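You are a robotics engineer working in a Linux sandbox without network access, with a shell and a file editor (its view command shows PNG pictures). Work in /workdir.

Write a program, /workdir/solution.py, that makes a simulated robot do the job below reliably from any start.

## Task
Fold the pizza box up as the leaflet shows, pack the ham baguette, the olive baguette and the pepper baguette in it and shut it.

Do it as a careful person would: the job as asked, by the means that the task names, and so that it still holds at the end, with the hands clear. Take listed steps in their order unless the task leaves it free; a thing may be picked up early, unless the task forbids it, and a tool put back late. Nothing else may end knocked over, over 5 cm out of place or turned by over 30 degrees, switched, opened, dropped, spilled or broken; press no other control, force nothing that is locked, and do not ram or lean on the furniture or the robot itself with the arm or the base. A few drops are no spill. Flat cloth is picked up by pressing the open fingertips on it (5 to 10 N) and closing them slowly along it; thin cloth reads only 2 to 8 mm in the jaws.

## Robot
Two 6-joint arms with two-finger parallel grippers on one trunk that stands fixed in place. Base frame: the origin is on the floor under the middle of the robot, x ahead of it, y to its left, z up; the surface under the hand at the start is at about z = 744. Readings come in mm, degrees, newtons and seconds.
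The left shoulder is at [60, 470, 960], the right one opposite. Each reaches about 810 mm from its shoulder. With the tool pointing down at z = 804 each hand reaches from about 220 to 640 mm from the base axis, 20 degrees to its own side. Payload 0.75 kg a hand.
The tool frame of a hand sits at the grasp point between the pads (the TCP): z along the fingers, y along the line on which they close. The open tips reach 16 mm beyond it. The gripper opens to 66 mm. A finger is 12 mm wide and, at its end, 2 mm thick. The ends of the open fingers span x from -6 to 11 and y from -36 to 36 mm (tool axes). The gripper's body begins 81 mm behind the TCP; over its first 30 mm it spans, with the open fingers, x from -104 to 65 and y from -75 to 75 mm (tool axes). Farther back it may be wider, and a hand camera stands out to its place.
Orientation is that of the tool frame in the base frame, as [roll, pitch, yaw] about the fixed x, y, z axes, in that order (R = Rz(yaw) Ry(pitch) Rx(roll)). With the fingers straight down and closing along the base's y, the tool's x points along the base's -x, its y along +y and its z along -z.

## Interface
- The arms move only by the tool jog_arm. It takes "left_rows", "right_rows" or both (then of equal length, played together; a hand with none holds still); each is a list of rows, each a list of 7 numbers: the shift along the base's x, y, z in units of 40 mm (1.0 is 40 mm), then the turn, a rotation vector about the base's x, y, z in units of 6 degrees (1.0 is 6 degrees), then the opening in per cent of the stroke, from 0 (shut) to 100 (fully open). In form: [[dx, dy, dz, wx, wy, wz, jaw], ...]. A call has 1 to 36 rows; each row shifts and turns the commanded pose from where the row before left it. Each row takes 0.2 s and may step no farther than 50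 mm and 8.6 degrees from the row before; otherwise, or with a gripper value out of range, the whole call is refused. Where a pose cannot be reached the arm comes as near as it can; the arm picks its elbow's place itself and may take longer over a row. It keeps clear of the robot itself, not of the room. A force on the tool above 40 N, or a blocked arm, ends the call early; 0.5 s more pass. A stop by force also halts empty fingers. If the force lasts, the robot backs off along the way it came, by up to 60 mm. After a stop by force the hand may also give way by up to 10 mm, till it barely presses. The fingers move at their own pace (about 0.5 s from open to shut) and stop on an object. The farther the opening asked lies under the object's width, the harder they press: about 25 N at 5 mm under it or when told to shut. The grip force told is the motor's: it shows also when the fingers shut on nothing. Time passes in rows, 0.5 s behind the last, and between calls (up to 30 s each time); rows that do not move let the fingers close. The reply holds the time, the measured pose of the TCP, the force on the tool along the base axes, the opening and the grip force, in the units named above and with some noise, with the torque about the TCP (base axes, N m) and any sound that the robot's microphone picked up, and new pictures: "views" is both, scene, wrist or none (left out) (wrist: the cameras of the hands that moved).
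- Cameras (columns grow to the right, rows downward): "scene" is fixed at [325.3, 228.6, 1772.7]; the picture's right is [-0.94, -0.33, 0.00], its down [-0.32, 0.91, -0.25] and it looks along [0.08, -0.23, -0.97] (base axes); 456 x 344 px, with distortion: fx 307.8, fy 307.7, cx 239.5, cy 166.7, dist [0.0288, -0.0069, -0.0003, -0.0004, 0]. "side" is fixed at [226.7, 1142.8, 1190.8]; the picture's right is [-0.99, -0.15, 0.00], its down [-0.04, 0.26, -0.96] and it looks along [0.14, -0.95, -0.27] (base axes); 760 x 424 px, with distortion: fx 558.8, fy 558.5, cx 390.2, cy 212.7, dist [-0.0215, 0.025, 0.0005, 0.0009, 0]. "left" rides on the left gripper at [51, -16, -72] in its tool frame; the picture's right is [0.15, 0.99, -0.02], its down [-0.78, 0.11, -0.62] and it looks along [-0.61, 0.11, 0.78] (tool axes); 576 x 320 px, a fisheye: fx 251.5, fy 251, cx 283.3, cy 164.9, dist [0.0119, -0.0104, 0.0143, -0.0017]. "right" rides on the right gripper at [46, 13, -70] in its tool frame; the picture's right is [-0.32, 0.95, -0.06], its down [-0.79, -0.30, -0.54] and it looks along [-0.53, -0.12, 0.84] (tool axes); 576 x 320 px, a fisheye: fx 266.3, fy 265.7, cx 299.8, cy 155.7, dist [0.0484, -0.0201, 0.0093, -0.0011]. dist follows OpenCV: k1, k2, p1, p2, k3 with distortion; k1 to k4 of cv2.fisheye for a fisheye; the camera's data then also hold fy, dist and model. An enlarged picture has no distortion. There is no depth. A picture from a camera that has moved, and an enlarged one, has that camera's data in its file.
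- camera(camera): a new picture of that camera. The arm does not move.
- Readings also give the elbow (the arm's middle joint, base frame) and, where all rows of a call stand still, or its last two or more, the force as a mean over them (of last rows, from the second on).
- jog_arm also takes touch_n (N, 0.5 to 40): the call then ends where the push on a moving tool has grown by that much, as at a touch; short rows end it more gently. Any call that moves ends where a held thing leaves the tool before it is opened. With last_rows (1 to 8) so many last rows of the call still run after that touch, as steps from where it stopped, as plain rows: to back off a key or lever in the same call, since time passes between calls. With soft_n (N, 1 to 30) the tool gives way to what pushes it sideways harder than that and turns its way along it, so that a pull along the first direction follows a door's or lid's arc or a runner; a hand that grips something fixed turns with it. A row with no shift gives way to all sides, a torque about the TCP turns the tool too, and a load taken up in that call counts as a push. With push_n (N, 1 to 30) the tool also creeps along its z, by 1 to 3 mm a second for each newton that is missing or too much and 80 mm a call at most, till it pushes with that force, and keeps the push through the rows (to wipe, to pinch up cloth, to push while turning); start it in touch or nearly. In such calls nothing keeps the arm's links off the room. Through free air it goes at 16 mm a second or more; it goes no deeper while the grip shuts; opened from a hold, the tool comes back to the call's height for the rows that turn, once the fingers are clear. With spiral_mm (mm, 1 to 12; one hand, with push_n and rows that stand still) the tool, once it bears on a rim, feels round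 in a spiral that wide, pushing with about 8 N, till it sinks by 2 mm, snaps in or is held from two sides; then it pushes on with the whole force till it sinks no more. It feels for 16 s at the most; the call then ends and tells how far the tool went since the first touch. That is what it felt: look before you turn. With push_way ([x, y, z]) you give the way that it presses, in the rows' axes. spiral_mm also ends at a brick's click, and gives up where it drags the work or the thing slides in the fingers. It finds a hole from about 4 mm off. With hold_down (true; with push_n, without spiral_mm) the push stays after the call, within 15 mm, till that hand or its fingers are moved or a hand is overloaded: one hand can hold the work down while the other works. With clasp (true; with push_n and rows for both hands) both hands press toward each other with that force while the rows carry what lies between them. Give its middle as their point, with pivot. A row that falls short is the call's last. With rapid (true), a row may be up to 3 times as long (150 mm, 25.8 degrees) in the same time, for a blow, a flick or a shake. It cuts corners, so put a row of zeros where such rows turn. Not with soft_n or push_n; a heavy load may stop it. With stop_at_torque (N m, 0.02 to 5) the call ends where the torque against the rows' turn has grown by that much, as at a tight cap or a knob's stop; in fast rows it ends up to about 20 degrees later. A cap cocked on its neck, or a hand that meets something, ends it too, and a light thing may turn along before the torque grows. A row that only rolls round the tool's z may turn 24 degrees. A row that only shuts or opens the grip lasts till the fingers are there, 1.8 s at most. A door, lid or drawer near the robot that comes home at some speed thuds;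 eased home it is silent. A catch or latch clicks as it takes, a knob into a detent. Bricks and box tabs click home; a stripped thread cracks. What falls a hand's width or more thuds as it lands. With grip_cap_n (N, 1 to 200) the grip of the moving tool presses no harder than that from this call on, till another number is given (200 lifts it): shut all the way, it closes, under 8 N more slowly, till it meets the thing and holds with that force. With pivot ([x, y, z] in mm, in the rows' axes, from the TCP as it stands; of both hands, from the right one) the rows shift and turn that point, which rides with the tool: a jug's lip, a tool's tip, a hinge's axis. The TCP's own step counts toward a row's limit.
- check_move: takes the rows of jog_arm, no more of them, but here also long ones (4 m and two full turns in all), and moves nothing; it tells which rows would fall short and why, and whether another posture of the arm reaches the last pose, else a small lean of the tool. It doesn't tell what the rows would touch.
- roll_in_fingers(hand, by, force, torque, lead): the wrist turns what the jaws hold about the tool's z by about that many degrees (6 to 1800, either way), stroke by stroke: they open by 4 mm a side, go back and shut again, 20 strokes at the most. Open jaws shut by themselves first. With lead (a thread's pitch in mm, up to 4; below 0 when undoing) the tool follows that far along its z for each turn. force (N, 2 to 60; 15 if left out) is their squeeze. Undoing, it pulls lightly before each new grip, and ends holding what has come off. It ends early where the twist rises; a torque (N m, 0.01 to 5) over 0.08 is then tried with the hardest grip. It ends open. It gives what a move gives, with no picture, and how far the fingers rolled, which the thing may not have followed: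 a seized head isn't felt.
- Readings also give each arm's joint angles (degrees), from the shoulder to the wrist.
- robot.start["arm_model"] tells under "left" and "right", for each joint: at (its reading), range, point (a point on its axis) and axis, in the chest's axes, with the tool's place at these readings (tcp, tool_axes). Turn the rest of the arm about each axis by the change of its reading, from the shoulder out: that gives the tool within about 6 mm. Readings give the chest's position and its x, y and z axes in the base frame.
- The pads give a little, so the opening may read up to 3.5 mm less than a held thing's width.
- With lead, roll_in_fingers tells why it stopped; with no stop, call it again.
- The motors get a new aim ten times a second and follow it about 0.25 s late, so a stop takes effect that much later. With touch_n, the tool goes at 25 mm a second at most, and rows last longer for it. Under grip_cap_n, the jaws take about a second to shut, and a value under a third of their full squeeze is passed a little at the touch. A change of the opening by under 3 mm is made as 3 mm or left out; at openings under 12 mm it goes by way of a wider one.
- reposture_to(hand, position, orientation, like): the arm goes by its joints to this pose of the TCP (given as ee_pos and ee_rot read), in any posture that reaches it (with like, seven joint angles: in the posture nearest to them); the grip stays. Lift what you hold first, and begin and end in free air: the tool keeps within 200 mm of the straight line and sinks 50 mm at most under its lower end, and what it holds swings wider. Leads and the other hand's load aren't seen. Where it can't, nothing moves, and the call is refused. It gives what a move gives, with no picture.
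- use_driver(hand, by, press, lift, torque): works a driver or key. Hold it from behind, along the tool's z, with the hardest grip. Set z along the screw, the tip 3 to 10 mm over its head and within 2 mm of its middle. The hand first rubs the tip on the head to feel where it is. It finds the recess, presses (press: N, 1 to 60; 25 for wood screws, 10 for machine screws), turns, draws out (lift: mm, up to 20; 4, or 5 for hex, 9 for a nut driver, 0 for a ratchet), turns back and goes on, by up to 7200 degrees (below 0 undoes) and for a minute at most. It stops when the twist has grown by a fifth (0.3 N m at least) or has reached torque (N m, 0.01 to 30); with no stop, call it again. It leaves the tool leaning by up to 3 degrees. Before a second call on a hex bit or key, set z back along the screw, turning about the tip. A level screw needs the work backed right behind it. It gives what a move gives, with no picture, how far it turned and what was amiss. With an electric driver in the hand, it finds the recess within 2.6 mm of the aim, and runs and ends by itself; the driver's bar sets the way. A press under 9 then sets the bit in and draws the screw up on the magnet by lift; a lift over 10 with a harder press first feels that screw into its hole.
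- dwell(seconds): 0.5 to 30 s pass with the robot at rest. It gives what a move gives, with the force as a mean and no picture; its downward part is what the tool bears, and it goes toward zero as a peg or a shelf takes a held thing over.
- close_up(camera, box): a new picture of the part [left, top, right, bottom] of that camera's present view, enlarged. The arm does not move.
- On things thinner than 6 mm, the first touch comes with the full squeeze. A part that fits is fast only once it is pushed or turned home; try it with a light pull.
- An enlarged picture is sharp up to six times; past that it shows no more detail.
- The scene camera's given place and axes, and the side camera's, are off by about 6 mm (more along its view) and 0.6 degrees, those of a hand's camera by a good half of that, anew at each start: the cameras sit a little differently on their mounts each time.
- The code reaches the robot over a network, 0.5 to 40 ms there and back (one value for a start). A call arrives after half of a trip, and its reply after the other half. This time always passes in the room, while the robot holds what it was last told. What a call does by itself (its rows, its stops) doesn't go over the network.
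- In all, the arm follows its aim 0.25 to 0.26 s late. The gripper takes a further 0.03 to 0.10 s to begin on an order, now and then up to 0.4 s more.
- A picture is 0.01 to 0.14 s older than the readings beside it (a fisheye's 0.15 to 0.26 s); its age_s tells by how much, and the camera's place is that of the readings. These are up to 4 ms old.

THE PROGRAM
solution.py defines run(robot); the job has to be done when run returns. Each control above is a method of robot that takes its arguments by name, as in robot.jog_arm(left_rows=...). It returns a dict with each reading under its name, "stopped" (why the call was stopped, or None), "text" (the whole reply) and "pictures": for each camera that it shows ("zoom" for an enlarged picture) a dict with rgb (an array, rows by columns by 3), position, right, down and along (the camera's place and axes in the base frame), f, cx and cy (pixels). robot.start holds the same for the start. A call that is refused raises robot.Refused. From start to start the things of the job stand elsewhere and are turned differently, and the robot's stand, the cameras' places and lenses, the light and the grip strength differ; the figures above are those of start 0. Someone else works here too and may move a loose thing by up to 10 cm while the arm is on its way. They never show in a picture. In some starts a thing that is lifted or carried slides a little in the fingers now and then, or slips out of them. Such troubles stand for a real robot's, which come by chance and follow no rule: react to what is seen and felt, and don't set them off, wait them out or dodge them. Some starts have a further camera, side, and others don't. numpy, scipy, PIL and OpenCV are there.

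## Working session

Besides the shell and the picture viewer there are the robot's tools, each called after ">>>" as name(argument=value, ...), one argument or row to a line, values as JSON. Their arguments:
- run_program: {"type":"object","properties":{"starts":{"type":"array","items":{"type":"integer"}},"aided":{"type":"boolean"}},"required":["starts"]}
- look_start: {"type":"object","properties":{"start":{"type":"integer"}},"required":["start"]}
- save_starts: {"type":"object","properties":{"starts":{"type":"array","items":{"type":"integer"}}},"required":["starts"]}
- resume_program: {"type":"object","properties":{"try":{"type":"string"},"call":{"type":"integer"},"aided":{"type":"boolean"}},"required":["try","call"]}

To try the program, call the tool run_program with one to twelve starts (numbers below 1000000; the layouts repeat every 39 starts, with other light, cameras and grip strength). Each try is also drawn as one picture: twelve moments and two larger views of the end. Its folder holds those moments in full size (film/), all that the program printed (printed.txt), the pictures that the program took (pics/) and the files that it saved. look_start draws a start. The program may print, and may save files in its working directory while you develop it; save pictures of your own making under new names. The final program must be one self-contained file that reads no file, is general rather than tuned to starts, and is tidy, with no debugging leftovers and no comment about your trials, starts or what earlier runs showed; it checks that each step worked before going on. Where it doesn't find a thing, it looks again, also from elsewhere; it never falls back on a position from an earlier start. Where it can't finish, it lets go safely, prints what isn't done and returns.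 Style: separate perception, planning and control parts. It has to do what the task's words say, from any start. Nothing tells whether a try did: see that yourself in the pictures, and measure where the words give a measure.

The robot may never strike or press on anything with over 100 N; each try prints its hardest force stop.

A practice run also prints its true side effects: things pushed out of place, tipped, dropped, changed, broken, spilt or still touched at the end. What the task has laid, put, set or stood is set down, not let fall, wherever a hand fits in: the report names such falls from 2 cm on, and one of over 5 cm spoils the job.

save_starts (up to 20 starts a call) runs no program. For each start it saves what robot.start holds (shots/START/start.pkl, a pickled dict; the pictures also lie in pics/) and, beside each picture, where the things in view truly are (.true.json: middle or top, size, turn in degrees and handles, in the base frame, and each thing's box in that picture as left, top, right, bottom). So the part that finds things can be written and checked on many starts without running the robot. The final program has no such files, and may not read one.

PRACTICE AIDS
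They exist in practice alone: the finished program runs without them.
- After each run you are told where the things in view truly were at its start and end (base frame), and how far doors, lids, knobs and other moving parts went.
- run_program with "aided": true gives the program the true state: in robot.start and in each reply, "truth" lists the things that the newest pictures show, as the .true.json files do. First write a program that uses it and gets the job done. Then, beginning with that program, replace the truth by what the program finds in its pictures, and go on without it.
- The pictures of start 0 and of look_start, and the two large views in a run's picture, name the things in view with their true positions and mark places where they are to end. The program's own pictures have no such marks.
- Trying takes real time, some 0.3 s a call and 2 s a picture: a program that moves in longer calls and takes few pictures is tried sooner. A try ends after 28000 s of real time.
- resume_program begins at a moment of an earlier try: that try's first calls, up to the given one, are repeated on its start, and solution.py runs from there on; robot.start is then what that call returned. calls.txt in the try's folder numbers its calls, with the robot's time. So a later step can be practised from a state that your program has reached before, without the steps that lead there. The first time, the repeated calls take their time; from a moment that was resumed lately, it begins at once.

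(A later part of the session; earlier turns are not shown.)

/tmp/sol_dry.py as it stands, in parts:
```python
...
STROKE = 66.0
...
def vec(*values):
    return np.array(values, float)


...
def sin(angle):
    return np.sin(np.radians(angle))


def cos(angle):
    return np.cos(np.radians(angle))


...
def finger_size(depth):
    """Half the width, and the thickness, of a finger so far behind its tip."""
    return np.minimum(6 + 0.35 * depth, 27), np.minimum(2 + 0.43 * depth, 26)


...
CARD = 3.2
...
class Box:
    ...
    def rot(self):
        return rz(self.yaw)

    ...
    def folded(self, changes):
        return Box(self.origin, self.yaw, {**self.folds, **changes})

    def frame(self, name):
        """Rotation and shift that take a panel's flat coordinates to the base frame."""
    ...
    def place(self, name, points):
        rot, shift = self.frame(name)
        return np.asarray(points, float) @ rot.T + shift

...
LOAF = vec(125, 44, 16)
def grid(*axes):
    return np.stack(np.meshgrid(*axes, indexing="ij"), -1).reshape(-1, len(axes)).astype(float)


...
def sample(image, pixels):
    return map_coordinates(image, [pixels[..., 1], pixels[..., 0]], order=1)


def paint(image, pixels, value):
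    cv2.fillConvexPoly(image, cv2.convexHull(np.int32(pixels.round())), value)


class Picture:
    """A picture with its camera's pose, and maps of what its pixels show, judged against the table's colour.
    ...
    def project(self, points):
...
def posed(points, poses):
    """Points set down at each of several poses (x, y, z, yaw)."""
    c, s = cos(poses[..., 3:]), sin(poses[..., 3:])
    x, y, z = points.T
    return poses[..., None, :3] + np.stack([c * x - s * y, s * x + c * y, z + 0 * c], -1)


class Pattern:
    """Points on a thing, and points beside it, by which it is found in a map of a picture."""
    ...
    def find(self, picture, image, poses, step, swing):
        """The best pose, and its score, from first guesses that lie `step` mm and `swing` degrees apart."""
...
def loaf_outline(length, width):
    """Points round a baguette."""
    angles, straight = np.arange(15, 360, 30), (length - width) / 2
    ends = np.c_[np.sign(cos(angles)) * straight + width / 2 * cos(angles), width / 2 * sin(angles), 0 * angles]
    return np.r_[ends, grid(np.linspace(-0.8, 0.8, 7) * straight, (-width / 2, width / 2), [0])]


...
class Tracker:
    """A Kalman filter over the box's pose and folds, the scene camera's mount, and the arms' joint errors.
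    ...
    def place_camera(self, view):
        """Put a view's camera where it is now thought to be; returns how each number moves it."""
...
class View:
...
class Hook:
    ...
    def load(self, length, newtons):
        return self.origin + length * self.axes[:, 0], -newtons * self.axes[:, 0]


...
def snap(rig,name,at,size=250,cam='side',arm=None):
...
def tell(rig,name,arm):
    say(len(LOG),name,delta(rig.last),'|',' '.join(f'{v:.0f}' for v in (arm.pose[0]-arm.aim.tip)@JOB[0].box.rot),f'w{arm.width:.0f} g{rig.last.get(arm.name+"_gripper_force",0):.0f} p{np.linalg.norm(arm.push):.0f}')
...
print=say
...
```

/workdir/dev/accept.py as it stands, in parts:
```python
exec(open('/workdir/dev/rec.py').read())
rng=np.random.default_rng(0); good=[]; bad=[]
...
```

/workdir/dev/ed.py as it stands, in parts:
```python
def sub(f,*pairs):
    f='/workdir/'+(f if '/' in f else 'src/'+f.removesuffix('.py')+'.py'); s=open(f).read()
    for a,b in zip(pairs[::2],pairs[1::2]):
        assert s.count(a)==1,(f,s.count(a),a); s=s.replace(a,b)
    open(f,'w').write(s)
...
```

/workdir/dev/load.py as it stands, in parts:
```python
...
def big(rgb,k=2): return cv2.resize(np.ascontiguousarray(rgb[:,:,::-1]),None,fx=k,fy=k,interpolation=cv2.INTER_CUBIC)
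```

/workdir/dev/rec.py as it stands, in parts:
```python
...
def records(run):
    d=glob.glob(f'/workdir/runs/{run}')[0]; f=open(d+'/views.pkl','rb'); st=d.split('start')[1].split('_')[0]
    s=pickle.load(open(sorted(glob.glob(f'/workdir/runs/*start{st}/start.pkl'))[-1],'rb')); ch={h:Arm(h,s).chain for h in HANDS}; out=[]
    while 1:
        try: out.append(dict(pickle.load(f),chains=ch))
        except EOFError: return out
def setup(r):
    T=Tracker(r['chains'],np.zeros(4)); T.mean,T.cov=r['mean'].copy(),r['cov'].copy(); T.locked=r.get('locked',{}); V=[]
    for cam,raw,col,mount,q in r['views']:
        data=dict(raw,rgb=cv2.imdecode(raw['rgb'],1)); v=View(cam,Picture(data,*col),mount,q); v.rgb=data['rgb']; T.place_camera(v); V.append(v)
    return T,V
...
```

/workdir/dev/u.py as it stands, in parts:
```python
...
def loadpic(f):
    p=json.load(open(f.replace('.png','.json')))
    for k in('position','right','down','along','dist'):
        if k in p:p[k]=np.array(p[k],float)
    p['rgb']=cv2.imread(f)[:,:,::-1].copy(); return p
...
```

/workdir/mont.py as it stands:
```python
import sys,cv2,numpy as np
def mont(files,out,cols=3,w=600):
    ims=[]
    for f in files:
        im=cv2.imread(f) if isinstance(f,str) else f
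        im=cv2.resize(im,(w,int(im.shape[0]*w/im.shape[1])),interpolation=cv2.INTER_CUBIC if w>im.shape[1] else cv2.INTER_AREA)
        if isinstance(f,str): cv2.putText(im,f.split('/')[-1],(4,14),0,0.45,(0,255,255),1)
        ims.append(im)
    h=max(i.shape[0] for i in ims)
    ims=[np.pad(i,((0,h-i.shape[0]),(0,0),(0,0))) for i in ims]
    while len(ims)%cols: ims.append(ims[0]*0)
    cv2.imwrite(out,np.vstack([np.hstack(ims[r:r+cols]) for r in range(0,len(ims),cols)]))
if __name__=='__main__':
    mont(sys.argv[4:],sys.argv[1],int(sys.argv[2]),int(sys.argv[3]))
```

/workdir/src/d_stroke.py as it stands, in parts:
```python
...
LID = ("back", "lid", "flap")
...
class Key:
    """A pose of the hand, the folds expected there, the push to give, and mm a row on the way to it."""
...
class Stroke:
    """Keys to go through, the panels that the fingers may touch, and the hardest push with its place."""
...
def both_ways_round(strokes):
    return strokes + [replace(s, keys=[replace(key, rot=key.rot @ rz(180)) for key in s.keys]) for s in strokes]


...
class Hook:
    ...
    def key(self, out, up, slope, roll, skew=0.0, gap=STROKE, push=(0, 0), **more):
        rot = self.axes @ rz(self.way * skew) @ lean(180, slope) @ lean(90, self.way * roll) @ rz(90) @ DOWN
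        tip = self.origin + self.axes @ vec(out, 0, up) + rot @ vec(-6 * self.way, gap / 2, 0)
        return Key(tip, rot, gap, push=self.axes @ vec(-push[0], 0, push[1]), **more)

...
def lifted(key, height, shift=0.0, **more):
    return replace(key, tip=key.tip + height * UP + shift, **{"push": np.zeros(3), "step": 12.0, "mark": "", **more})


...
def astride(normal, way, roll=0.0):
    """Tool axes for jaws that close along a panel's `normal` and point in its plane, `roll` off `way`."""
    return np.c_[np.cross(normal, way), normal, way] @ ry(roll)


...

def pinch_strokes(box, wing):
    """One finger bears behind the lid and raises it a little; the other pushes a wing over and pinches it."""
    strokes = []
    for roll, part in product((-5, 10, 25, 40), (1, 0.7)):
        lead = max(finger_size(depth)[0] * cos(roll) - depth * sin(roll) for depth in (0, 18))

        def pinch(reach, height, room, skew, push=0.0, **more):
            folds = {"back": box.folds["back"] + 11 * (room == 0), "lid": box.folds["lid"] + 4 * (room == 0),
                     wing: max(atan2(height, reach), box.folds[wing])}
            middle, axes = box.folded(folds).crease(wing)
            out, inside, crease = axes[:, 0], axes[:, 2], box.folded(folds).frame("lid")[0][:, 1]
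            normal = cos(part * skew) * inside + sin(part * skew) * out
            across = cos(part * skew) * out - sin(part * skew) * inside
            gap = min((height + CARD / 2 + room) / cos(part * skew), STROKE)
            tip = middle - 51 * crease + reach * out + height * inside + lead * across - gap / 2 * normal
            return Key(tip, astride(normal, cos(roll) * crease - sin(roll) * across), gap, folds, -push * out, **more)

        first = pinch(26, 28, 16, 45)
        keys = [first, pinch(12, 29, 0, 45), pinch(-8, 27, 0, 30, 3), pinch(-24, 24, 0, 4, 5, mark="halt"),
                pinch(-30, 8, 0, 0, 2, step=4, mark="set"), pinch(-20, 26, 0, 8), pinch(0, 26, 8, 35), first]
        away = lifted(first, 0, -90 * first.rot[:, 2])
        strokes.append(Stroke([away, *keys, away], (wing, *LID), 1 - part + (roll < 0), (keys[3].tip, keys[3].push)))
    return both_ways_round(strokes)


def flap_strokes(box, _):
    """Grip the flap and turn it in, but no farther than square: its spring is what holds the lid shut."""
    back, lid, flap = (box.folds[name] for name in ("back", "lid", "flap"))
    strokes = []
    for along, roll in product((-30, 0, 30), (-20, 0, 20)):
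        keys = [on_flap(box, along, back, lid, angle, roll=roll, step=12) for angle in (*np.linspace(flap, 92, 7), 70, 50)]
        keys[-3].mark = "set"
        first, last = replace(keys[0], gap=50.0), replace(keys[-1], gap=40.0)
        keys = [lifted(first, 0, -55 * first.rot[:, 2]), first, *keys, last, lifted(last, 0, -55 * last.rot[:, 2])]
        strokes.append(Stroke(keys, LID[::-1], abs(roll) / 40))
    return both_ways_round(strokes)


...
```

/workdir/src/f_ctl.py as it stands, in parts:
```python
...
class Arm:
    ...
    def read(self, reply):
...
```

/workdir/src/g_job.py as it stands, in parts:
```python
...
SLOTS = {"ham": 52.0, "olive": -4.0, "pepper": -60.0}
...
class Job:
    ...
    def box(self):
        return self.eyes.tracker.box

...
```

>>> resume_program(
  try="055_start34",
  call=401,
  aided=true,
)

```text
start 34: the program ran to its end; ended at 794 s after 23 calls; force stops 0; side effects: order box is still touched; order box flap is still touched; picture: runs/056_start34/film.png
truly, at the start (base frame, mm): pizza box middle [299.0, -111.0, 751.0], turned 175.0 degrees; ham baguette middle [402.0, 290.0, 763.0], turned 97.0 degrees; pizza box inside top [299.0, -113.0, 752.0], turned 175.0 degrees; olive baguette middle [325.0, 283.0, 763.0], turned -91.0 degrees; pepper baguette middle [256.0, 281.0, 763.0], turned -100.0 degrees; pizza box left side middle [414.0, -121.0, 751.0], turned to 0.0 degrees (shut 90.0, open 0.0); pizza box front wall middle [310.0, 9.0, 751.0], turned to -0.0 degrees (shut 90.0, open 0.0); pizza box left front ear middle [425.0, 1.0, 751.0], turned to -0.0 degrees (shut 90.0, open 0.0); pizza box wall top middle [312.0, 37.0, 751.0], turned to -0.0 degrees (shut 90.0, open 0.0);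 leaflet middle [571.0, -124.0, 882.0], turned -95.0 degrees; pizza box inner wall middle [315.0, 63.0, 751.0], turned to 0.0 degrees (shut 90.0, open 0.0); baking tray middle [321.0, 273.0, 754.0], turned -88.0 degrees; pizza box back wall middle [288.0, -231.0, 751.0], turned to -0.0 degrees (shut 90.0, open 0.0); pizza box right side middle [184.0, -101.0, 751.0], turned to 0.0 degrees (shut 90.0, open 0.0); pizza box left back ear middle [403.0, -241.0, 751.0], turned to 0.0 degrees (shut 90.0, open 0.0); pizza box right front ear middle [195.0, 21.0, 751.0], turned to -0.0 degrees (shut 90.0, open 0.0)
truly, at the end (base frame, mm): pizza box middle [345.0, -65.0, 751.0], turned -163.0 degrees; ham baguette middle [402.0, 290.0, 763.0], turned 97.0 degrees; pizza box inside top [345.0, -67.0, 752.0], turned -163.0 degrees; olive baguette middle [325.0, 283.0, 763.0], turned -91.0 degrees; pepper baguette middle [256.0, 281.0, 763.0], turned -100.0 degrees; pizza box back wall middle [377.0, -172.0, 770.0], turned to 52.3 degrees (shut 90.0, open 0.0); pizza box right lid wing middle [302.0, -249.0, 877.0], turned to 70.6 degrees (shut 90.0, open 0.0); pizza box left back ear middle [434.0, -137.0, 775.0], turned to 87.7 degrees (shut 90.0, open 0.0); pizza box right back ear middle [309.0, -174.0, 775.0], turned to 87.1 degrees (shut 90.0, open 0.0); pizza box lid flap middle [413.0, -294.0, 957.0], turned to -0.3 degrees (shut 90.0, open 0.0); pizza box lid middle [395.0, -235.0, 865.0], turned to 3.8 degrees (shut 90.0, open 0.0); pizza box left side middle [433.0, -39.0, 775.0], turned to 89.6 degrees (shut 90.0, open 0.0); pizza box right side middle [257.0, -91.0, 775.0], turned to 88.9 degrees (shut 90.0, open 0.0); pizza box inner wall middle [319.0, 21.0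, 776.0], turned to 99.4 degrees (shut 90.0, open 0.0); pizza box wall top middle [318.0, 25.0, 799.0], turned to 79.6 degrees (shut 90.0, open 0.0); pizza box front wall middle [317.0, 28.0, 775.0], turned to 89.5 degrees (shut 90.0, open 0.0)
truly, parts that move: pizza box left side turns from 90 (shut) to 0 (open) degrees: 0 at the start, 0 to 147.5 on the way, 89.6 at the end; pizza box front wall turns from 90 (shut) to 0 (open) degrees: -0 at the start, -0 to 91.3 on the way, 89.5 at the end; pizza box left front ear turns from 90 (shut) to 0 (open) degrees: -0 at the start, -31.1 to 138.4 on the way, 89.6 at the end; pizza box wall top turns from 90 (shut) to 0 (open) degrees: -0 at the start, -0 to 98.3 on the way, 79.6 at the end; pizza box inner wall turns from 90 (shut) to 0 (open) degrees: 0 at the start, 0 to 109.6 on the way, 99.4 at the end; pizza box back wall turns from 90 (shut) to 0 (open) degrees: -0 at the start, -0.4 to 88.2 on the way, 52.3 at the end; pizza box right side turns from 90 (shut) to 0 (open) degrees: 0 at the start, 0 to 151.3 on the way, 88.9 at the end; pizza box left back ear turns from 90 (shut) to 0 (open) degrees: 0 at the start, -31 to 149.9 on the way, 87.7 at the end
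```

```bash
cd /workdir && cut -c1-150 runs/056_start34/out.txt | grep -v " c box"; cat > /tmp/a.py <<'E'
import glob,sys; sys.path.insert(0,'/workdir')
from mont import mont
mont(sorted(glob.glob('/workdir/runs/056_start34/s_*.png')),'/tmp/m.png',3,576)
E
./py /tmp/a.py
```

```text
 plan near wing P=1 0.3s 2.7 [343. -64.] 14 right sc0.3 [-104. -256.] hold [  0. -66.] [-0.  -0.5]
 plan far wing P=1 0.0s None
409 halt box=344,-65,15 Rs=89 Ls=90 Rbe=87 Lbe=88 fw=90 wt=80 iw=99 bw=33 Rw=71 | -0 -2 1 w53 g0 p0
411 halt bw=37 | 1 -1 1 w45 g0 p0
413 halt bw=45 lid=2 | -1 -0 -0 w35 g0 p0
415 halt  | -1 -1 0 w35 g0 p1
417 halt bw=51 | -1 -1 0 w32 g0 p2
419 halt bw=54 | -0 -1 1 w32 g0 p3
421 halt box=345,-65,17 lid=4 | 1 -2 2 w26 g0 p5
423 set  | -0 -2 2 w10 g0 p2
```

View /tmp/m.png

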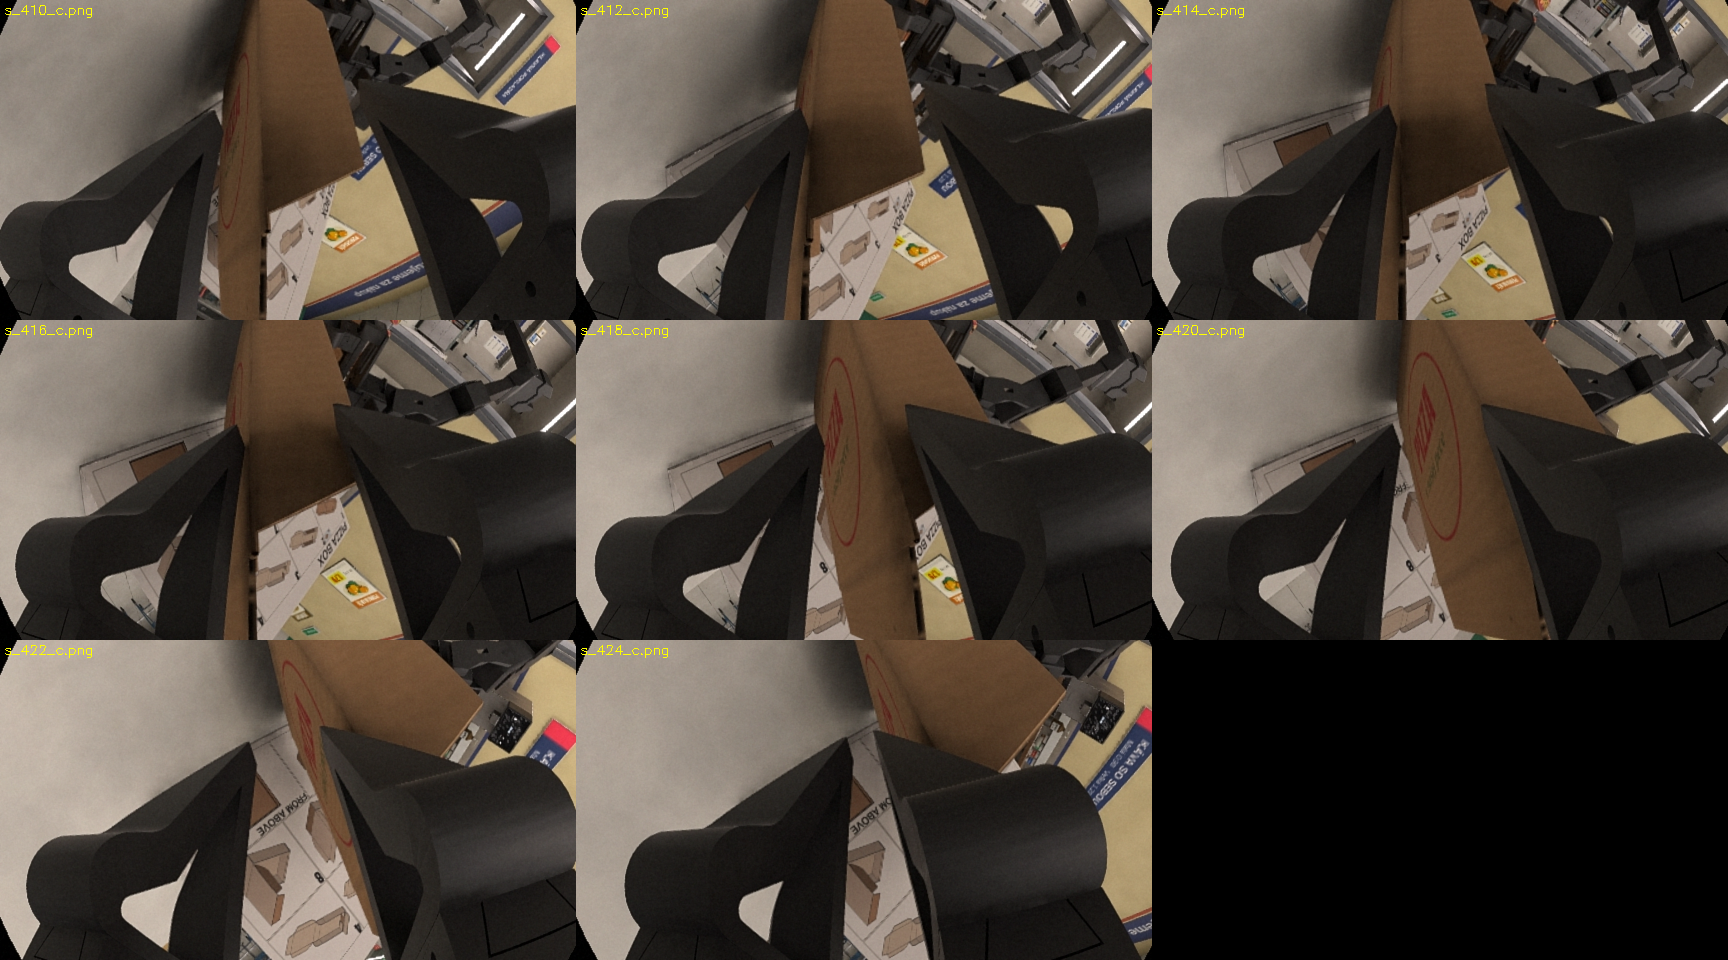

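```bash
cd /workdir && cp -r src old/src_v5 && cat dev/ed.py && cat > /tmp/e.py <<'E'
s=open('/workdir/src/d_stroke.py').read()
a=s.index('def pinch_strokes'); b=s.index('def flap_strokes')
s=s[:a]+'''def pinch_strokes(box, wing):
    """One finger bears behind the lid and raises it a little; the other's pad takes a wing over by its edge."""
    strokes, rest = [], box.folds[wing]
    for roll, most in product((-5, 10, 25, 40), (38, 30)):
        lead = max(finger_size(depth)[0] * cos(roll) - depth * sin(roll) for depth in (0, 18))

        def behind(reach, skew=most, gap=STROKE, angle=rest, room=0.0, push=0.0, **more):
            folds = {"back": box.folds["back"] + 11 * (not room), "lid": box.folds["lid"] + 4 * (not room), wing: angle}
            middle, axes = box.folded(folds).crease(wing)
            out, inside, crease = axes[:, 0], axes[:, 2], box.folded(folds).frame("lid")[0][:, 1]
            normal, across = cos(skew) * inside + sin(skew) * out, cos(skew) * out - sin(skew) * inside
            tip = middle - 51 * crease + reach * out - (CARD / 2 + room) * inside + lead * across + gap / 2 * normal
            return Key(tip, astride(normal, cos(roll) * crease - sin(roll) * across), gap, folds, -push * out, **more)

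        def on_edge(angle, skew, slack, **more):
            span = (40 * sin(angle) + 10 * sin(skew) + CARD / 2) / cos(skew)
            return behind(40 * cos(angle) - 10 * cos(skew) - span * sin(skew), skew, min(span + slack, STROKE), angle, **more)

        first = behind(-12, room=14)
        way_in = [lifted(first, 0, -90 * first.rot[:, 2]), first, behind(-12)]
        keys = [on_edge(rest, most, STROKE), *[on_edge(rest, most, -3)] * 3, on_edge(100, 0.85 * most, -3, push=3, step=5),
                on_edge(125, 0.5 * most, -2, push=4, step=5, mark="halt"), on_edge(146, 0.2 * most, -1, push=3, step=5),
                on_edge(161, 4, 0, push=2, step=4, mark="set"), on_edge(130, 0.5 * most, 4), on_edge(95, most, STROKE)]
        strokes.append(Stroke([*way_in, *keys, *way_in[::-1]], (wing, *LID), (38 - most) / 25 + (roll < 0),
                              (keys[5].tip, keys[5].push)))
    return both_ways_round(strokes)


'''+s[b:]
open('/workdir/src/d_stroke.py','w').write(s)
E
python3 /tmp/e.py; cat > dev/e21.py <<'E'
_ps=pinch_strokes
def pinch_strokes(box,wing):
    return [replace(s,keys=[replace(k,mark=k.mark or 'halt') if i in(1,2,3,6,7,8,9,11) else k for i,k in enumerate(s.keys)]) for s in _ps(box,wing)]
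def _n(self,key,arm):
    tell(self.rig,key.mark or 'end',arm)
    if key.mark: snap(self.rig,'c',None,cam=arm.name)
    else: raise SystemError
Job.note=_n
_r2=run
def run(robot):
    try: _r2(robot)
    except SystemError: pass
E
RES=055_start34:401 ./mk dev/e21.py
```

```text
def sub(f,*pairs):
    f='/workdir/'+(f if '/' in f else 'src/'+f.removesuffix('.py')+'.py'); s=open(f).read()
    for a,b in zip(pairs[::2],pairs[1::2]):
        assert s.count(a)==1,(f,s.count(a),a); s=s.replace(a,b)
    open(f,'w').write(s)
def cut(f,a,b,new):
    f='/workdir/'+(f if '/' in f else 'src/'+f.removesuffix('.py')+'.py'); s=open(f).read(); i=s.index(a); j=s.index(b,i+1) if b else len(s)
    open(f,'w').write(s[:i]+new+s[j:])
```

>>> resume_program(
  try="055_start34",
  call=401,
  aided=true,
)

```text
start 34: the program ran to its end; ended at 809 s after 29 calls; force stops 0; side effects: order box is still touched; picture: runs/057_start34/film.png
truly, at the start (base frame, mm): pizza box middle [299.0, -111.0, 751.0], turned 175.0 degrees; ham baguette middle [402.0, 290.0, 763.0], turned 97.0 degrees; pizza box inside top [299.0, -113.0, 752.0], turned 175.0 degrees; olive baguette middle [325.0, 283.0, 763.0], turned -91.0 degrees; pepper baguette middle [256.0, 281.0, 763.0], turned -100.0 degrees; pizza box left side middle [414.0, -121.0, 751.0], turned to 0.0 degrees (shut 90.0, open 0.0); pizza box front wall middle [310.0, 9.0, 751.0], turned to -0.0 degrees (shut 90.0, open 0.0); pizza box left front ear middle [425.0, 1.0, 751.0], turned to -0.0 degrees (shut 90.0, open 0.0); pizza box wall top middle [312.0, 37.0, 751.0], turned to -0.0 degrees (shut 90.0, open 0.0); leaflet middle [571.0, -124.0, 882.0], turned -95.0 degrees; pizza box inner wall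 middle [315.0, 63.0, 751.0], turned to 0.0 degrees (shut 90.0, open 0.0); baking tray middle [321.0, 273.0, 754.0], turned -88.0 degrees; pizza box back wall middle [288.0, -231.0, 751.0], turned to -0.0 degrees (shut 90.0, open 0.0); pizza box right side middle [184.0, -101.0, 751.0], turned to 0.0 degrees (shut 90.0, open 0.0); pizza box left back ear middle [403.0, -241.0, 751.0], turned to 0.0 degrees (shut 90.0, open 0.0); pizza box right front ear middle [195.0, 21.0, 751.0], turned to -0.0 degrees (shut 90.0, open 0.0)
truly, at the end (base frame, mm): pizza box middle [343.0, -66.0, 751.0], turned -164.0 degrees; ham baguette middle [402.0, 290.0, 763.0], turned 97.0 degrees; pizza box inside top [344.0, -68.0, 752.0], turned -164.0 degrees; olive baguette middle [325.0, 283.0, 763.0], turned -91.0 degrees; pepper baguette middle [256.0, 281.0, 763.0], turned -100.0 degrees; pizza box back wall middle [375.0, -178.0, 765.0], turned to 36.5 degrees (shut 90.0, open 0.0); pizza box left back ear middle [432.0, -139.0, 775.0], turned to 87.7 degrees (shut 90.0, open 0.0); pizza box right back ear middle [307.0, -175.0, 775.0], turned to 87.1 degrees (shut 90.0, open 0.0); pizza box left side middle [431.0, -41.0, 775.0], turned to 89.6 degrees (shut 90.0, open 0.0); pizza box right side middle [255.0, -92.0, 775.0], turned to 88.9 degrees (shut 90.0, open 0.0); pizza box inner wall middle [318.0, 20.0, 776.0], turned to 99.4 degrees (shut 90.0, open 0.0); pizza box wall top middle [317.0, 24.0, 799.0], turned to 79.6 degrees (shut 90.0, open 0.0); pizza box lid flap middle [425.0, -349.0, 904.0], turned to -0.3 degrees (shut 90.0, open 0.0); pizza box front wall middle [316.0, 27.0, 775.0], turned to 89.5 degrees (shut 90.0, open 0.0); pizza box right lid wing middle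 [316.0, -280.0, 853.0], turned to 94.2 degrees (shut 90.0, open 0.0); pizza box lid middle [401.0, -265.0, 836.0], turned to 1.6 degrees (shut 90.0, open 0.0)
truly, parts that move: pizza box left side turns from 90 (shut) to 0 (open) degrees: 0 at the start, 0 to 89.6 on the way, 89.6 at the end; pizza box front wall turns from 90 (shut) to 0 (open) degrees: -0 at the start, -0 to 89.5 on the way, 89.5 at the end; pizza box left front ear turns from 90 (shut) to 0 (open) degrees: -0 at the start, -0 to -0 on the way, -0 at the end; pizza box wall top turns from 90 (shut) to 0 (open) degrees: -0 at the start, -0 to 79.6 on the way, 79.6 at the end; pizza box inner wall turns from 90 (shut) to 0 (open) degrees: 0 at the start, 0 to 99.4 on the way, 99.4 at the end; pizza box back wall turns from 90 (shut) to 0 (open) degrees: -0 at the start, -0 to 46.5 on the way, 36.5 at the end; pizza box right side turns from 90 (shut) to 0 (open) degrees: 0 at the start, 0 to 88.9 on the way, 88.9 at the end; pizza box left back ear turns from 90 (shut) to 0 (open) degrees: 0 at the start, 0 to 87.7 on the way, 87.7 at the end
```

```bash
cd /workdir && cut -c1-150 runs/057_start34/out.txt | grep -v " c box"; cat > /tmp/a.py <<'E'
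import glob,sys; sys.path.insert(0,'/workdir')
from mont import mont
mont(sorted(glob.glob('/workdir/runs/057_start34/s_*.png')),'/tmp/m.png',3,500)
E
./py /tmp/a.py
```

```text
 plan near wing P=1 0.3s 0.9 [343. -64.] 14 right sc0.0 [-100. -253.] hold [  0. -66.] [-0.  -0.5]
 plan far wing P=1 0.0s None
409 halt box=344,-66,15 Rs=89 Ls=90 Rbe=87 Lbe=88 fw=90 wt=80 iw=99 bw=33 Rw=71 | 0 -2 1 w64 g0 p0
411 halt bw=46 lid=2 | -1 -1 0 w64 g0 p0
413 halt  | -2 -0 1 w64 g0 p0
415 halt box=345,-66,15 | -3 -0 1 w55 g0 p0
  # 417 ['stopped in row 4 (right hand): the held thing left the tool; the commanded pose is now the measured one']
418 halt box=345,-66,16 Rw=99 | 0 -0 -1 w52 g2 p3
  # 420 ['stopped in row 3 (right hand): the held thing left the tool; the commanded pose is now the measured one']
421 halt box=343,-66,16 Rw=124 | 0 -1 -1 w38 g2 p4
423 halt Rw=148 | -1 -0 -1 w24 g2 p3
425 set Rw=163 | -3 0 -2 w14 g1 p2
428 halt lid=-1 Rw=104 | 2 -2 -2 w45 g16 p0
430 end bw=36 lid=2 Rw=94 | -2 2 -1 w66 g0 p0
```

View /tmp/m.png

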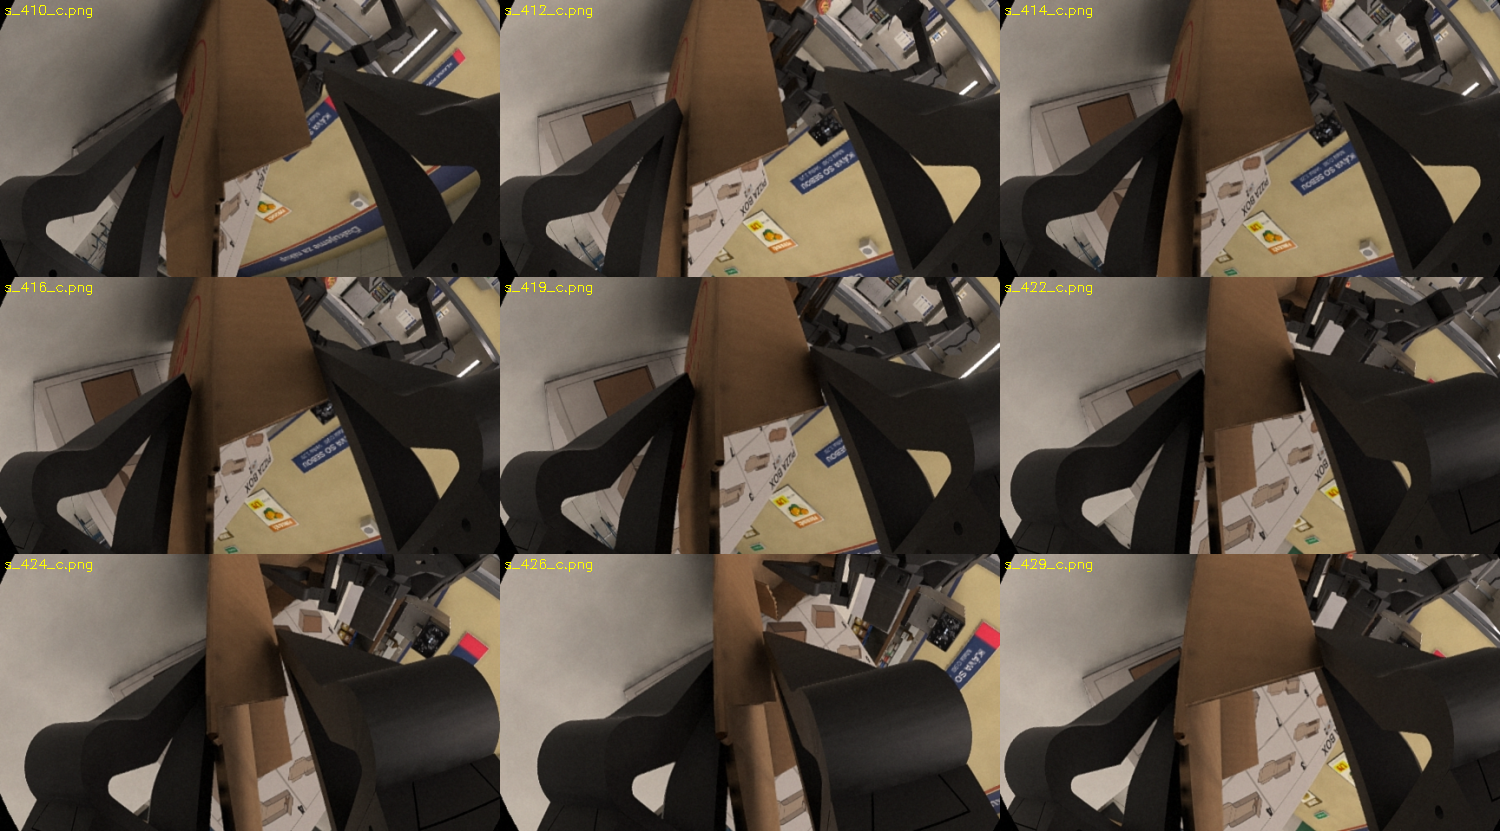

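```bash
cd /workdir && python3 - <<'E'
import sys; sys.path.insert(0,'dev')
from ed import *
sub('d_stroke','''on_edge(161, 4, 0, push=2, step=4, mark="set"), on_edge(130, 0.5 * most, 4), on_edge(95, most, STROKE)]''','''on_edge(160, 4, 0, push=2, step=4, mark="set"), behind(-48, 8, angle=95, step=4)]''')
E
awk '/packing the ham/,0' runs/055_start3/out.txt | grep -v "^  #" | cut -c1-150 | head -30; ls runs/055_start3/pics | grep scene.png | tail -25 | tr '\n' ' '; cat dev/load.py
```

```text
== 391 packing the ham baguette
 plan for_packing P=1 0.2s 1.9 [340. -42.] -8 left sc1.0
394 loaf [-3.4  2.2  0.  -1.9]
396 end t752 Rw=89 flap=53 | 6 1 2 w46 g4 p0
400 see True s169/172 d -4 0 -3 -0 far wing:104/100 near back ear:87/84
401 end t761 box=345,-43,-8 | 2 -2 5 w46 g3 p0
404 see True s204/208 d -5 -1 -3 -0 far wing:104/100 near back ear:87/83
406 room 1s None
408 see True s202/206 d -5 -1 -3 -0 far wing:104/100 near back ear:87/83
410 room 1s None
412 see True s201/205 d -5 -1 -3 -0 far wing:104/100 near back ear:87/83
414 room 1s None
Trouble in packing the ham baguette: the box, the leaflet and the three baguettes are not all in sight
416 see True s199/204 d -5 -1 -3 -0 far wing:104/100 near back ear:87/83
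418 room 1s None
420 see True s202/205 d -5 -1 -3 -0 far wing:104/100 near back ear:87/83
422 room 1s None
424 see True s202/205 d -5 -0 -3 -0 far wing:104/100 near back ear:87/83
426 room 1s None
Trouble in packing the ham baguette: the box, the leaflet and the three baguettes are not all in sight
428 see True s200/204 d -5 -1 -3 -0 far wing:104/100 near back ear:87/83
430 room 1s None
432 see True s201/205 d -5 -1 -3 -0 far wing:104/100 near back ear:87/83
434 room 1s None
436 see True s201/205 d -5 -0 -3 -0 far wing:104/100 near back ear:87/83
438 room 1s None
Trouble in packing the ham baguette: the box, the leaflet and the three baguettes are not all in sight
440 see True s199/203 d -5 -1 -3 -0 far wing:104/100 near back ear:87/83
442 room 1s None
444 see True s202/205 d -5 -1 -3 -0 flap:56/53 far wing:104/100 near back ear:87/83
455_scene.png 459_scene.png 463_scene.png 467_scene.png 471_scene.png 475_scene.png 479_scene.png 483_scene.png 487_scene.png 491_scene.png 495_scene.png 499_scene.png 503_scene.png 507_scene.png 511_scene.png 515_scene.png 519_scene.png 523_scene.png 527_scene.png 531_scene.png 535_scene.png 539_scene.png 543_scene.png 547_scene.png 551_scene.png import glob,time
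from dev.u import *
exec(compile(''.join(open(f).read() for f in sorted(glob.glob('/workdir/src/[a-y]_*.py'))),'/tmp/all.py','exec'))
open('/tmp/all.py','w').write(''.join(open(f).read() for f in sorted(glob.glob('/workdir/src/[a-y]_*.py'))))
def dots(im,uv,col,k=1,r=1):
    for u in uv.reshape(-1,2):
        if np.all(np.abs(u)<5000): cv2.circle(im,tuple(int(round(v)) for v in (u+.5)*k-.5),r,col,-1)
def big(rgb,k=2): return cv2.resize(np.ascontiguousarray(rgb[:,:,::-1]),None,fx=k,fy=k,interpolation=cv2.INTER_CUBIC)
```

```bash
cd /workdir && ls runs/055_start3/pics | grep png | sed -n '/^39[0-9]/,/^41[5-9]/p' | tr '\n' ' '; cat dev/u.py; cat > /tmp/a.py <<'E'
import glob,sys; sys.path.insert(0,'/workdir')
from mont import mont
f=[x for x in sorted(glob.glob('/workdir/runs/055_start3/pics/*.png')) if 402<=int(x.split('/')[-1][:3])<=404]
mont(f,'/tmp/m.png',3,560)
E
./py /tmp/a.py
```

```text
390_zoom.png 393_zoom.png 394_right.png 398_zoom.png 399_right.png 402_zoom.png 403_left.png 404_right.png 415_zoom.png import pickle,json,numpy as np,cv2,os,sys
sys.path.insert(0,'/workdir')
from mont import mont
np.set_printoptions(precision=2,suppress=True,linewidth=170)
def start(i): return pickle.load(open(f'/workdir/shots/{i}/start.pkl','rb'))
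def truth(i):
    names={}
    for c in ('scene','side','left','right'):
        f=f'/workdir/shots/{i}/pics/000_{c}.true.json'
        if os.path.exists(f):
            for t in json.load(open(f))['things']: names[t['name']]=t
    return names
def boxpose(names):
    mid=np.array([np.array(names[n][k]) for n in names for k in('centre','pivot') if k in names[n] and 'pizza' in n and 'left' not in n and 'right' not in n])[:,:2]
    u,sv,vt=np.linalg.svd(mid-mid.mean(0)); ey=vt[0]*np.sign(vt[0][1])
    b=names['pizza box']
    z=(sum(b['foot_top_z'])+b['centre'][2])/3
    return np.array([*b['centre'][:2],z]),np.arctan2(-ey[0],ey[1])
def loadpic(f):
    p=json.load(open(f.replace('.png','.json')))
    for k in('position','right','down','along','dist'):
        if k in p:p[k]=np.array(p[k],float)
    p['rgb']=cv2.imread(f)[:,:,::-1].copy(); return p
def proj(p,X):
    d=np.asarray(X,float)-p['position']; x=d@p['right'];y=d@p['down'];z=d@p['along']
    m=p.get('model')
    if m=='fisheye':
        r=np.hypot(x,y)+1e-9; t=np.arctan2(r,z);k=p['dist']; td=t*(1+k[0]*t**2+k[1]*t**4+k[2]*t**6+k[3]*t**8); a=x/r*td;b=y/r*td
    else:
        a=x/z;b=y/z
        if m=='radial':
            k=p['dist'];r2=a*a+b*b;s=1+k[0]*r2+k[1]*r2**2+k[4]*r2**3
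            a,b=a*s+2*k[2]*a*b+k[3]*(r2+2*a*a),b*s+k[2]*(r2+2*b*b)+2*k[3]*a*b
    return np.stack([p['f']*a+p['cx'],p.get('fy',p['f'])*b+p['cy']],-1)
def rect(p,o,eu,ev,w,h):
    u,v=np.meshgrid(np.arange(w),np.arange(h)); X=np.array(o,float)+u[...,None]*np.array(eu,float)+v[...,None]*np.array(ev,float)
    m=proj(p,X).astype('f4'); return cv2.remap(p['rgb'],m[...,0],m[...,1],cv2.INTER_CUBIC)[:,:,::-1].copy()
```

View /tmp/m.png

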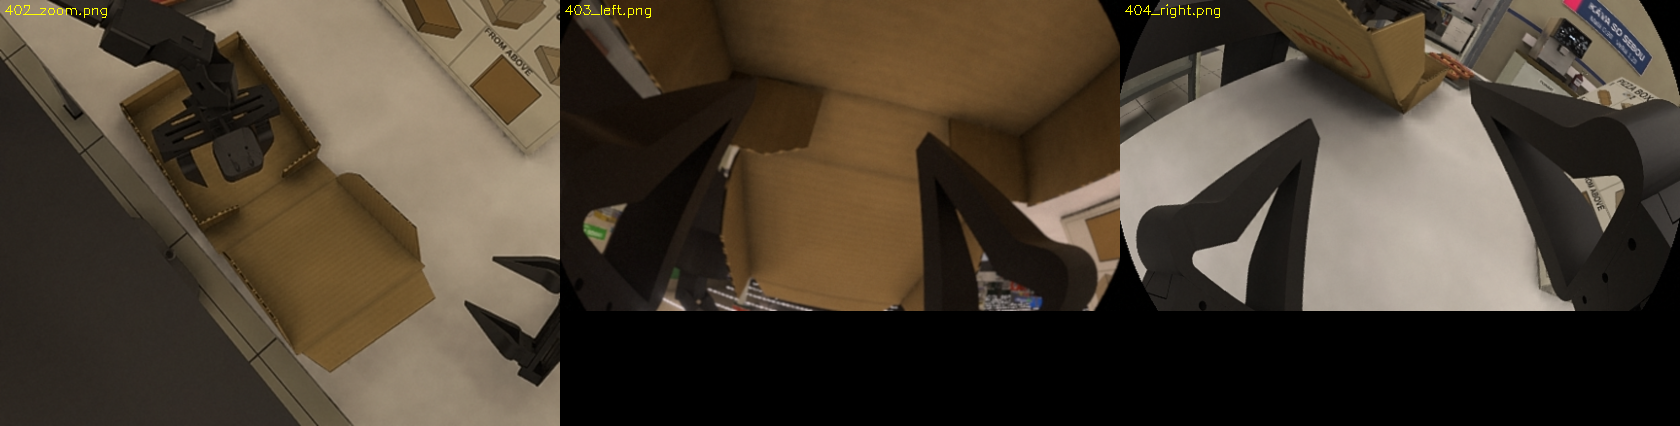

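```bash
cd /workdir && cat > /tmp/a.py <<'E'
exec(open('/workdir/dev/rec.py').read())
fs=sorted(glob.glob('/workdir/runs/055_start3/pics/*.png'))[-4:]; print(fs)
L=pickle.load(open('/workdir/runs/055_start3/log.pkl','rb')); s=pickle.loads(L[-1]['job']); print(s['colours']['scene'])
T=Tracker(None,np.zeros(4)); T.mean=s['tr'][0]; ims=[]
for f in fs[-2:]:
    d=loadpic(f); p=Picture(d,*s['colours']['scene']); v=View('scene',p,(p.position,p.axes)); T.place_camera(v)
    g=grid(range(160, 760, 12), range(-600, 600, 12), [T.box.origin[2] + LOAF[2]], range(0, 180, 15))
    pattern, image = Pattern(loaf_outline(112, 34), loaf_outline(138, 54)), p.food.copy()
    for i in range(4):
        pose, score = pattern.find(p, image, g, 12, 15); print(pose,score); paint(image, p.project(posed(pattern.points, pose)), 0)
    ims+=[big(d['rgb'],1),cv2.cvtColor(np.uint8(np.clip(p.warmth*100,0,255)),cv2.COLOR_GRAY2BGR),cv2.cvtColor(np.uint8(p.food*255),cv2.COLOR_GRAY2BGR)]
mont(ims,'/tmp/m.png',3,560)
E
./py /tmp/a.py
```

```text
['/workdir/runs/055_start3/pics/548_zoom.png', '/workdir/runs/055_start3/pics/550_zoom.png', '/workdir/runs/055_start3/pics/551_scene.png', '/workdir/runs/055_start3/pics/552_zoom.png']
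(array([192.36, 172.92, 146.83]), np.float32(0.52116704))
[406.38 180.   755.92 161.72] 0.5661066070978098
[432.62 244.88 755.92 158.91] 0.4935139093188117
[384.62  32.62 755.92 172.97] 0.21780981189773688
[347.5    6.   755.92 169.69] 0.22625468151480627
[405.62 177.75 755.92 158.91] 0.6422577671188854
[434.5  241.5  755.92 161.25] 0.5314360828606093
[350.88   6.   755.92  -9.38] 0.35503200340989305
[331.38  37.88 755.92 172.97] 0.14564417323400303
```

View /tmp/m.png

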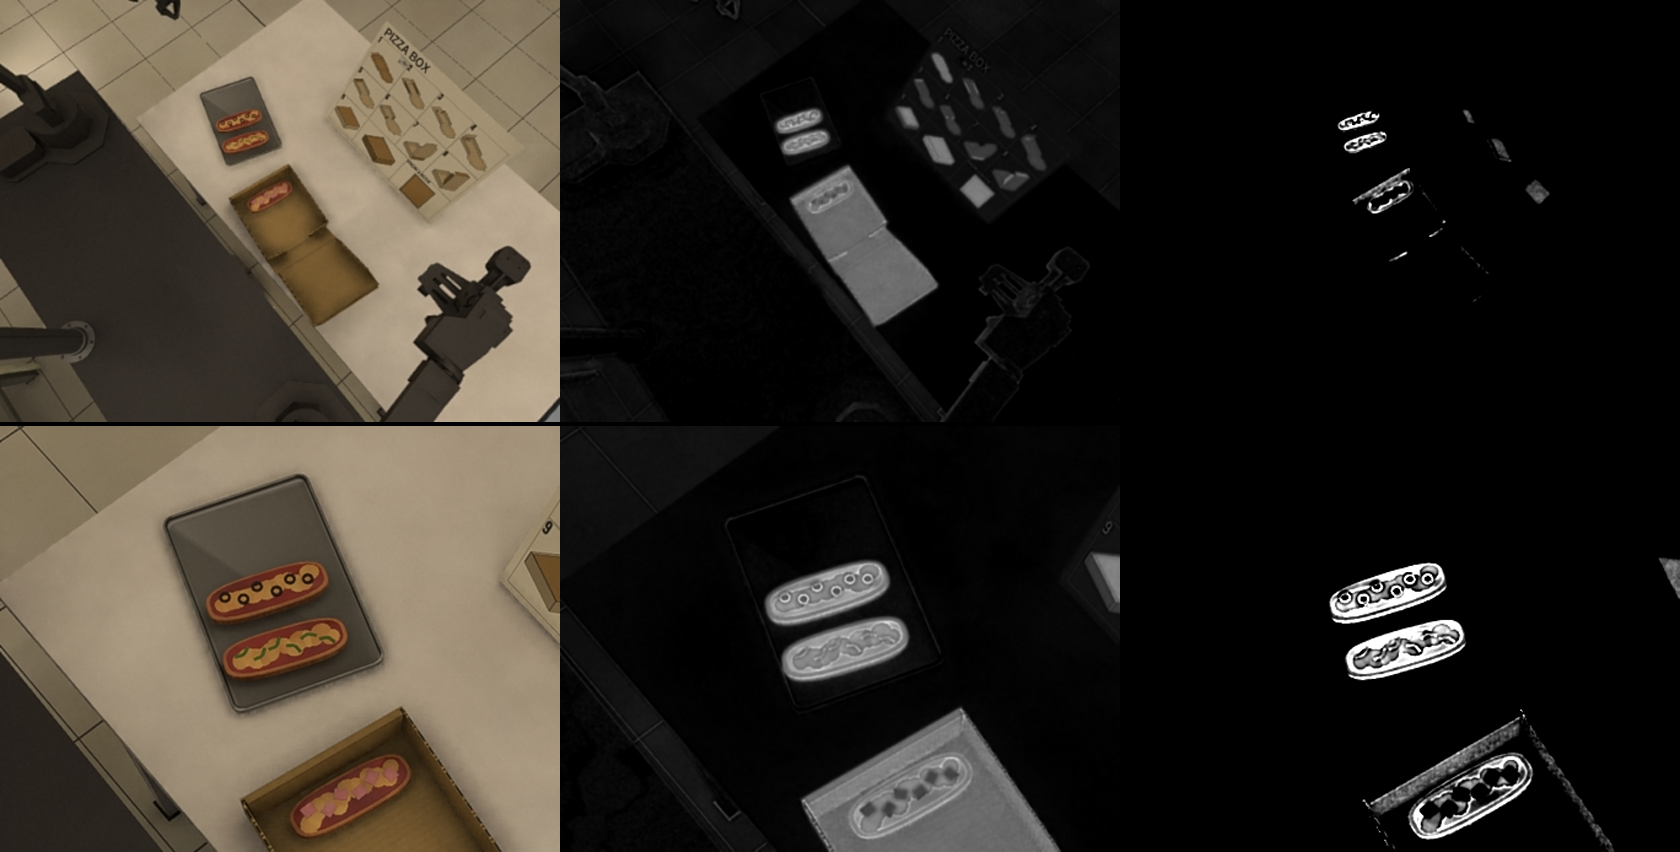

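```bash
cd /workdir && cat > /tmp/a.py <<'E'
exec(open('/workdir/dev/rec.py').read())
ims=[]
for run in ('055_start3','055_start1','055_start2','055_start76','054_start13','054_start20','054_start32','054_start64'):
    L=pickle.load(open(f'/workdir/runs/{run}/log.pkl','rb')); s=pickle.loads(L[-1]['job'])
    R=records(run); n0=[i for i,e in enumerate(L) if e['job'] and pickle.loads(e['job'])['rest']['packed']]
    R=[r for r in R if r['n']>n0[0] and r['TF']['back']<45]
    r=[r for r in R if len(r['views'])==1][-1]; T,V=setup(r); p=V[0].picture
    red=np.log(p.red/p.green)/p.card
    lid=sample(red,p.project(T.box.place('lid',grid(range(-60,60,4),range(-290,-170,4),[0]))))
    base=sample(red,p.project(T.box.place('base',grid((-80,80),range(-80,80,4),[0]))))
    o=[run,f'card {p.card:.2f} lid',np.percentile(lid,(5,50,95)),'base',np.percentile(base,(5,50,95))]
    for n in SLOTS:
        t=r['extra'][n+' baguette']; pose=vec(*t['centre'][:2],T.box.origin[2]+16,t['yaw']); pose[:2]+=T.box.origin[:2]-r['extra']['pizza box']['centre'][:2]
        o+=[n[0],np.percentile(sample(red,p.project(posed(loaf_outline(112,34),pose))),(10,50,90))]
    print(*o)
    if len(ims)<8: ims+=[big(V[0].rgb,1),cv2.cvtColor(np.uint8(np.clip(red*200,0,255)),cv2.COLOR_GRAY2BGR)]
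mont(ims,'/tmp/m.png',4,430)
E
./py /tmp/a.py
```

```text
055_start3 card 0.52 lid [0.28 0.3  0.31] base [0.27 0.29 0.32] h [0.48 0.88 1.08] o [0. 0. 0.] p [0.   0.   0.81]
055_start1 card 0.32 lid [0.24 0.29 0.34] base [0.22 0.28 0.35] h [0.88 1.16 1.36] o [0.89 1.14 1.42] p [0.95 1.19 1.48]
055_start2 card 0.32 lid [0.4  0.43 0.46] base [0.36 0.41 0.44] h [1.14 1.58 2.02] o [1.13 1.68 2.17] p [1.21 1.64 2.1 ]
055_start76 card 0.39 lid [0.33 0.36 0.39] base [0.31 0.35 0.41] h [0.81 1.06 1.3 ] o [0.8  1.05 1.52] p [0.81 1.06 1.54]
054_start13 card 0.56 lid [0.33 0.35 0.37] base [0.3  0.33 0.36] h [0.6  1.1  1.22] o [0.88 1.16 1.23] p [0.92 1.15 1.24]
054_start20 card 0.47 lid [0.32 0.34 0.36] base [0.31 0.34 0.37] h [0.71 0.89 1.27] o [0.67 0.82 1.29] p [0.74 0.97 1.29]
054_start32 card 0.47 lid [0.37 0.39 0.42] base [0.34 0.37 0.42] h [0.75 1.37 1.45] o [0.91 1.45 1.53] p [0.77 1.4  1.54]
054_start64 card 0.44 lid [0.38 0.39 0.42] base [0.32 0.37 0.4 ] h [0.71 1.05 1.16] o [0.83 1.13 1.18] p [0.82 1.12 1.25]
```

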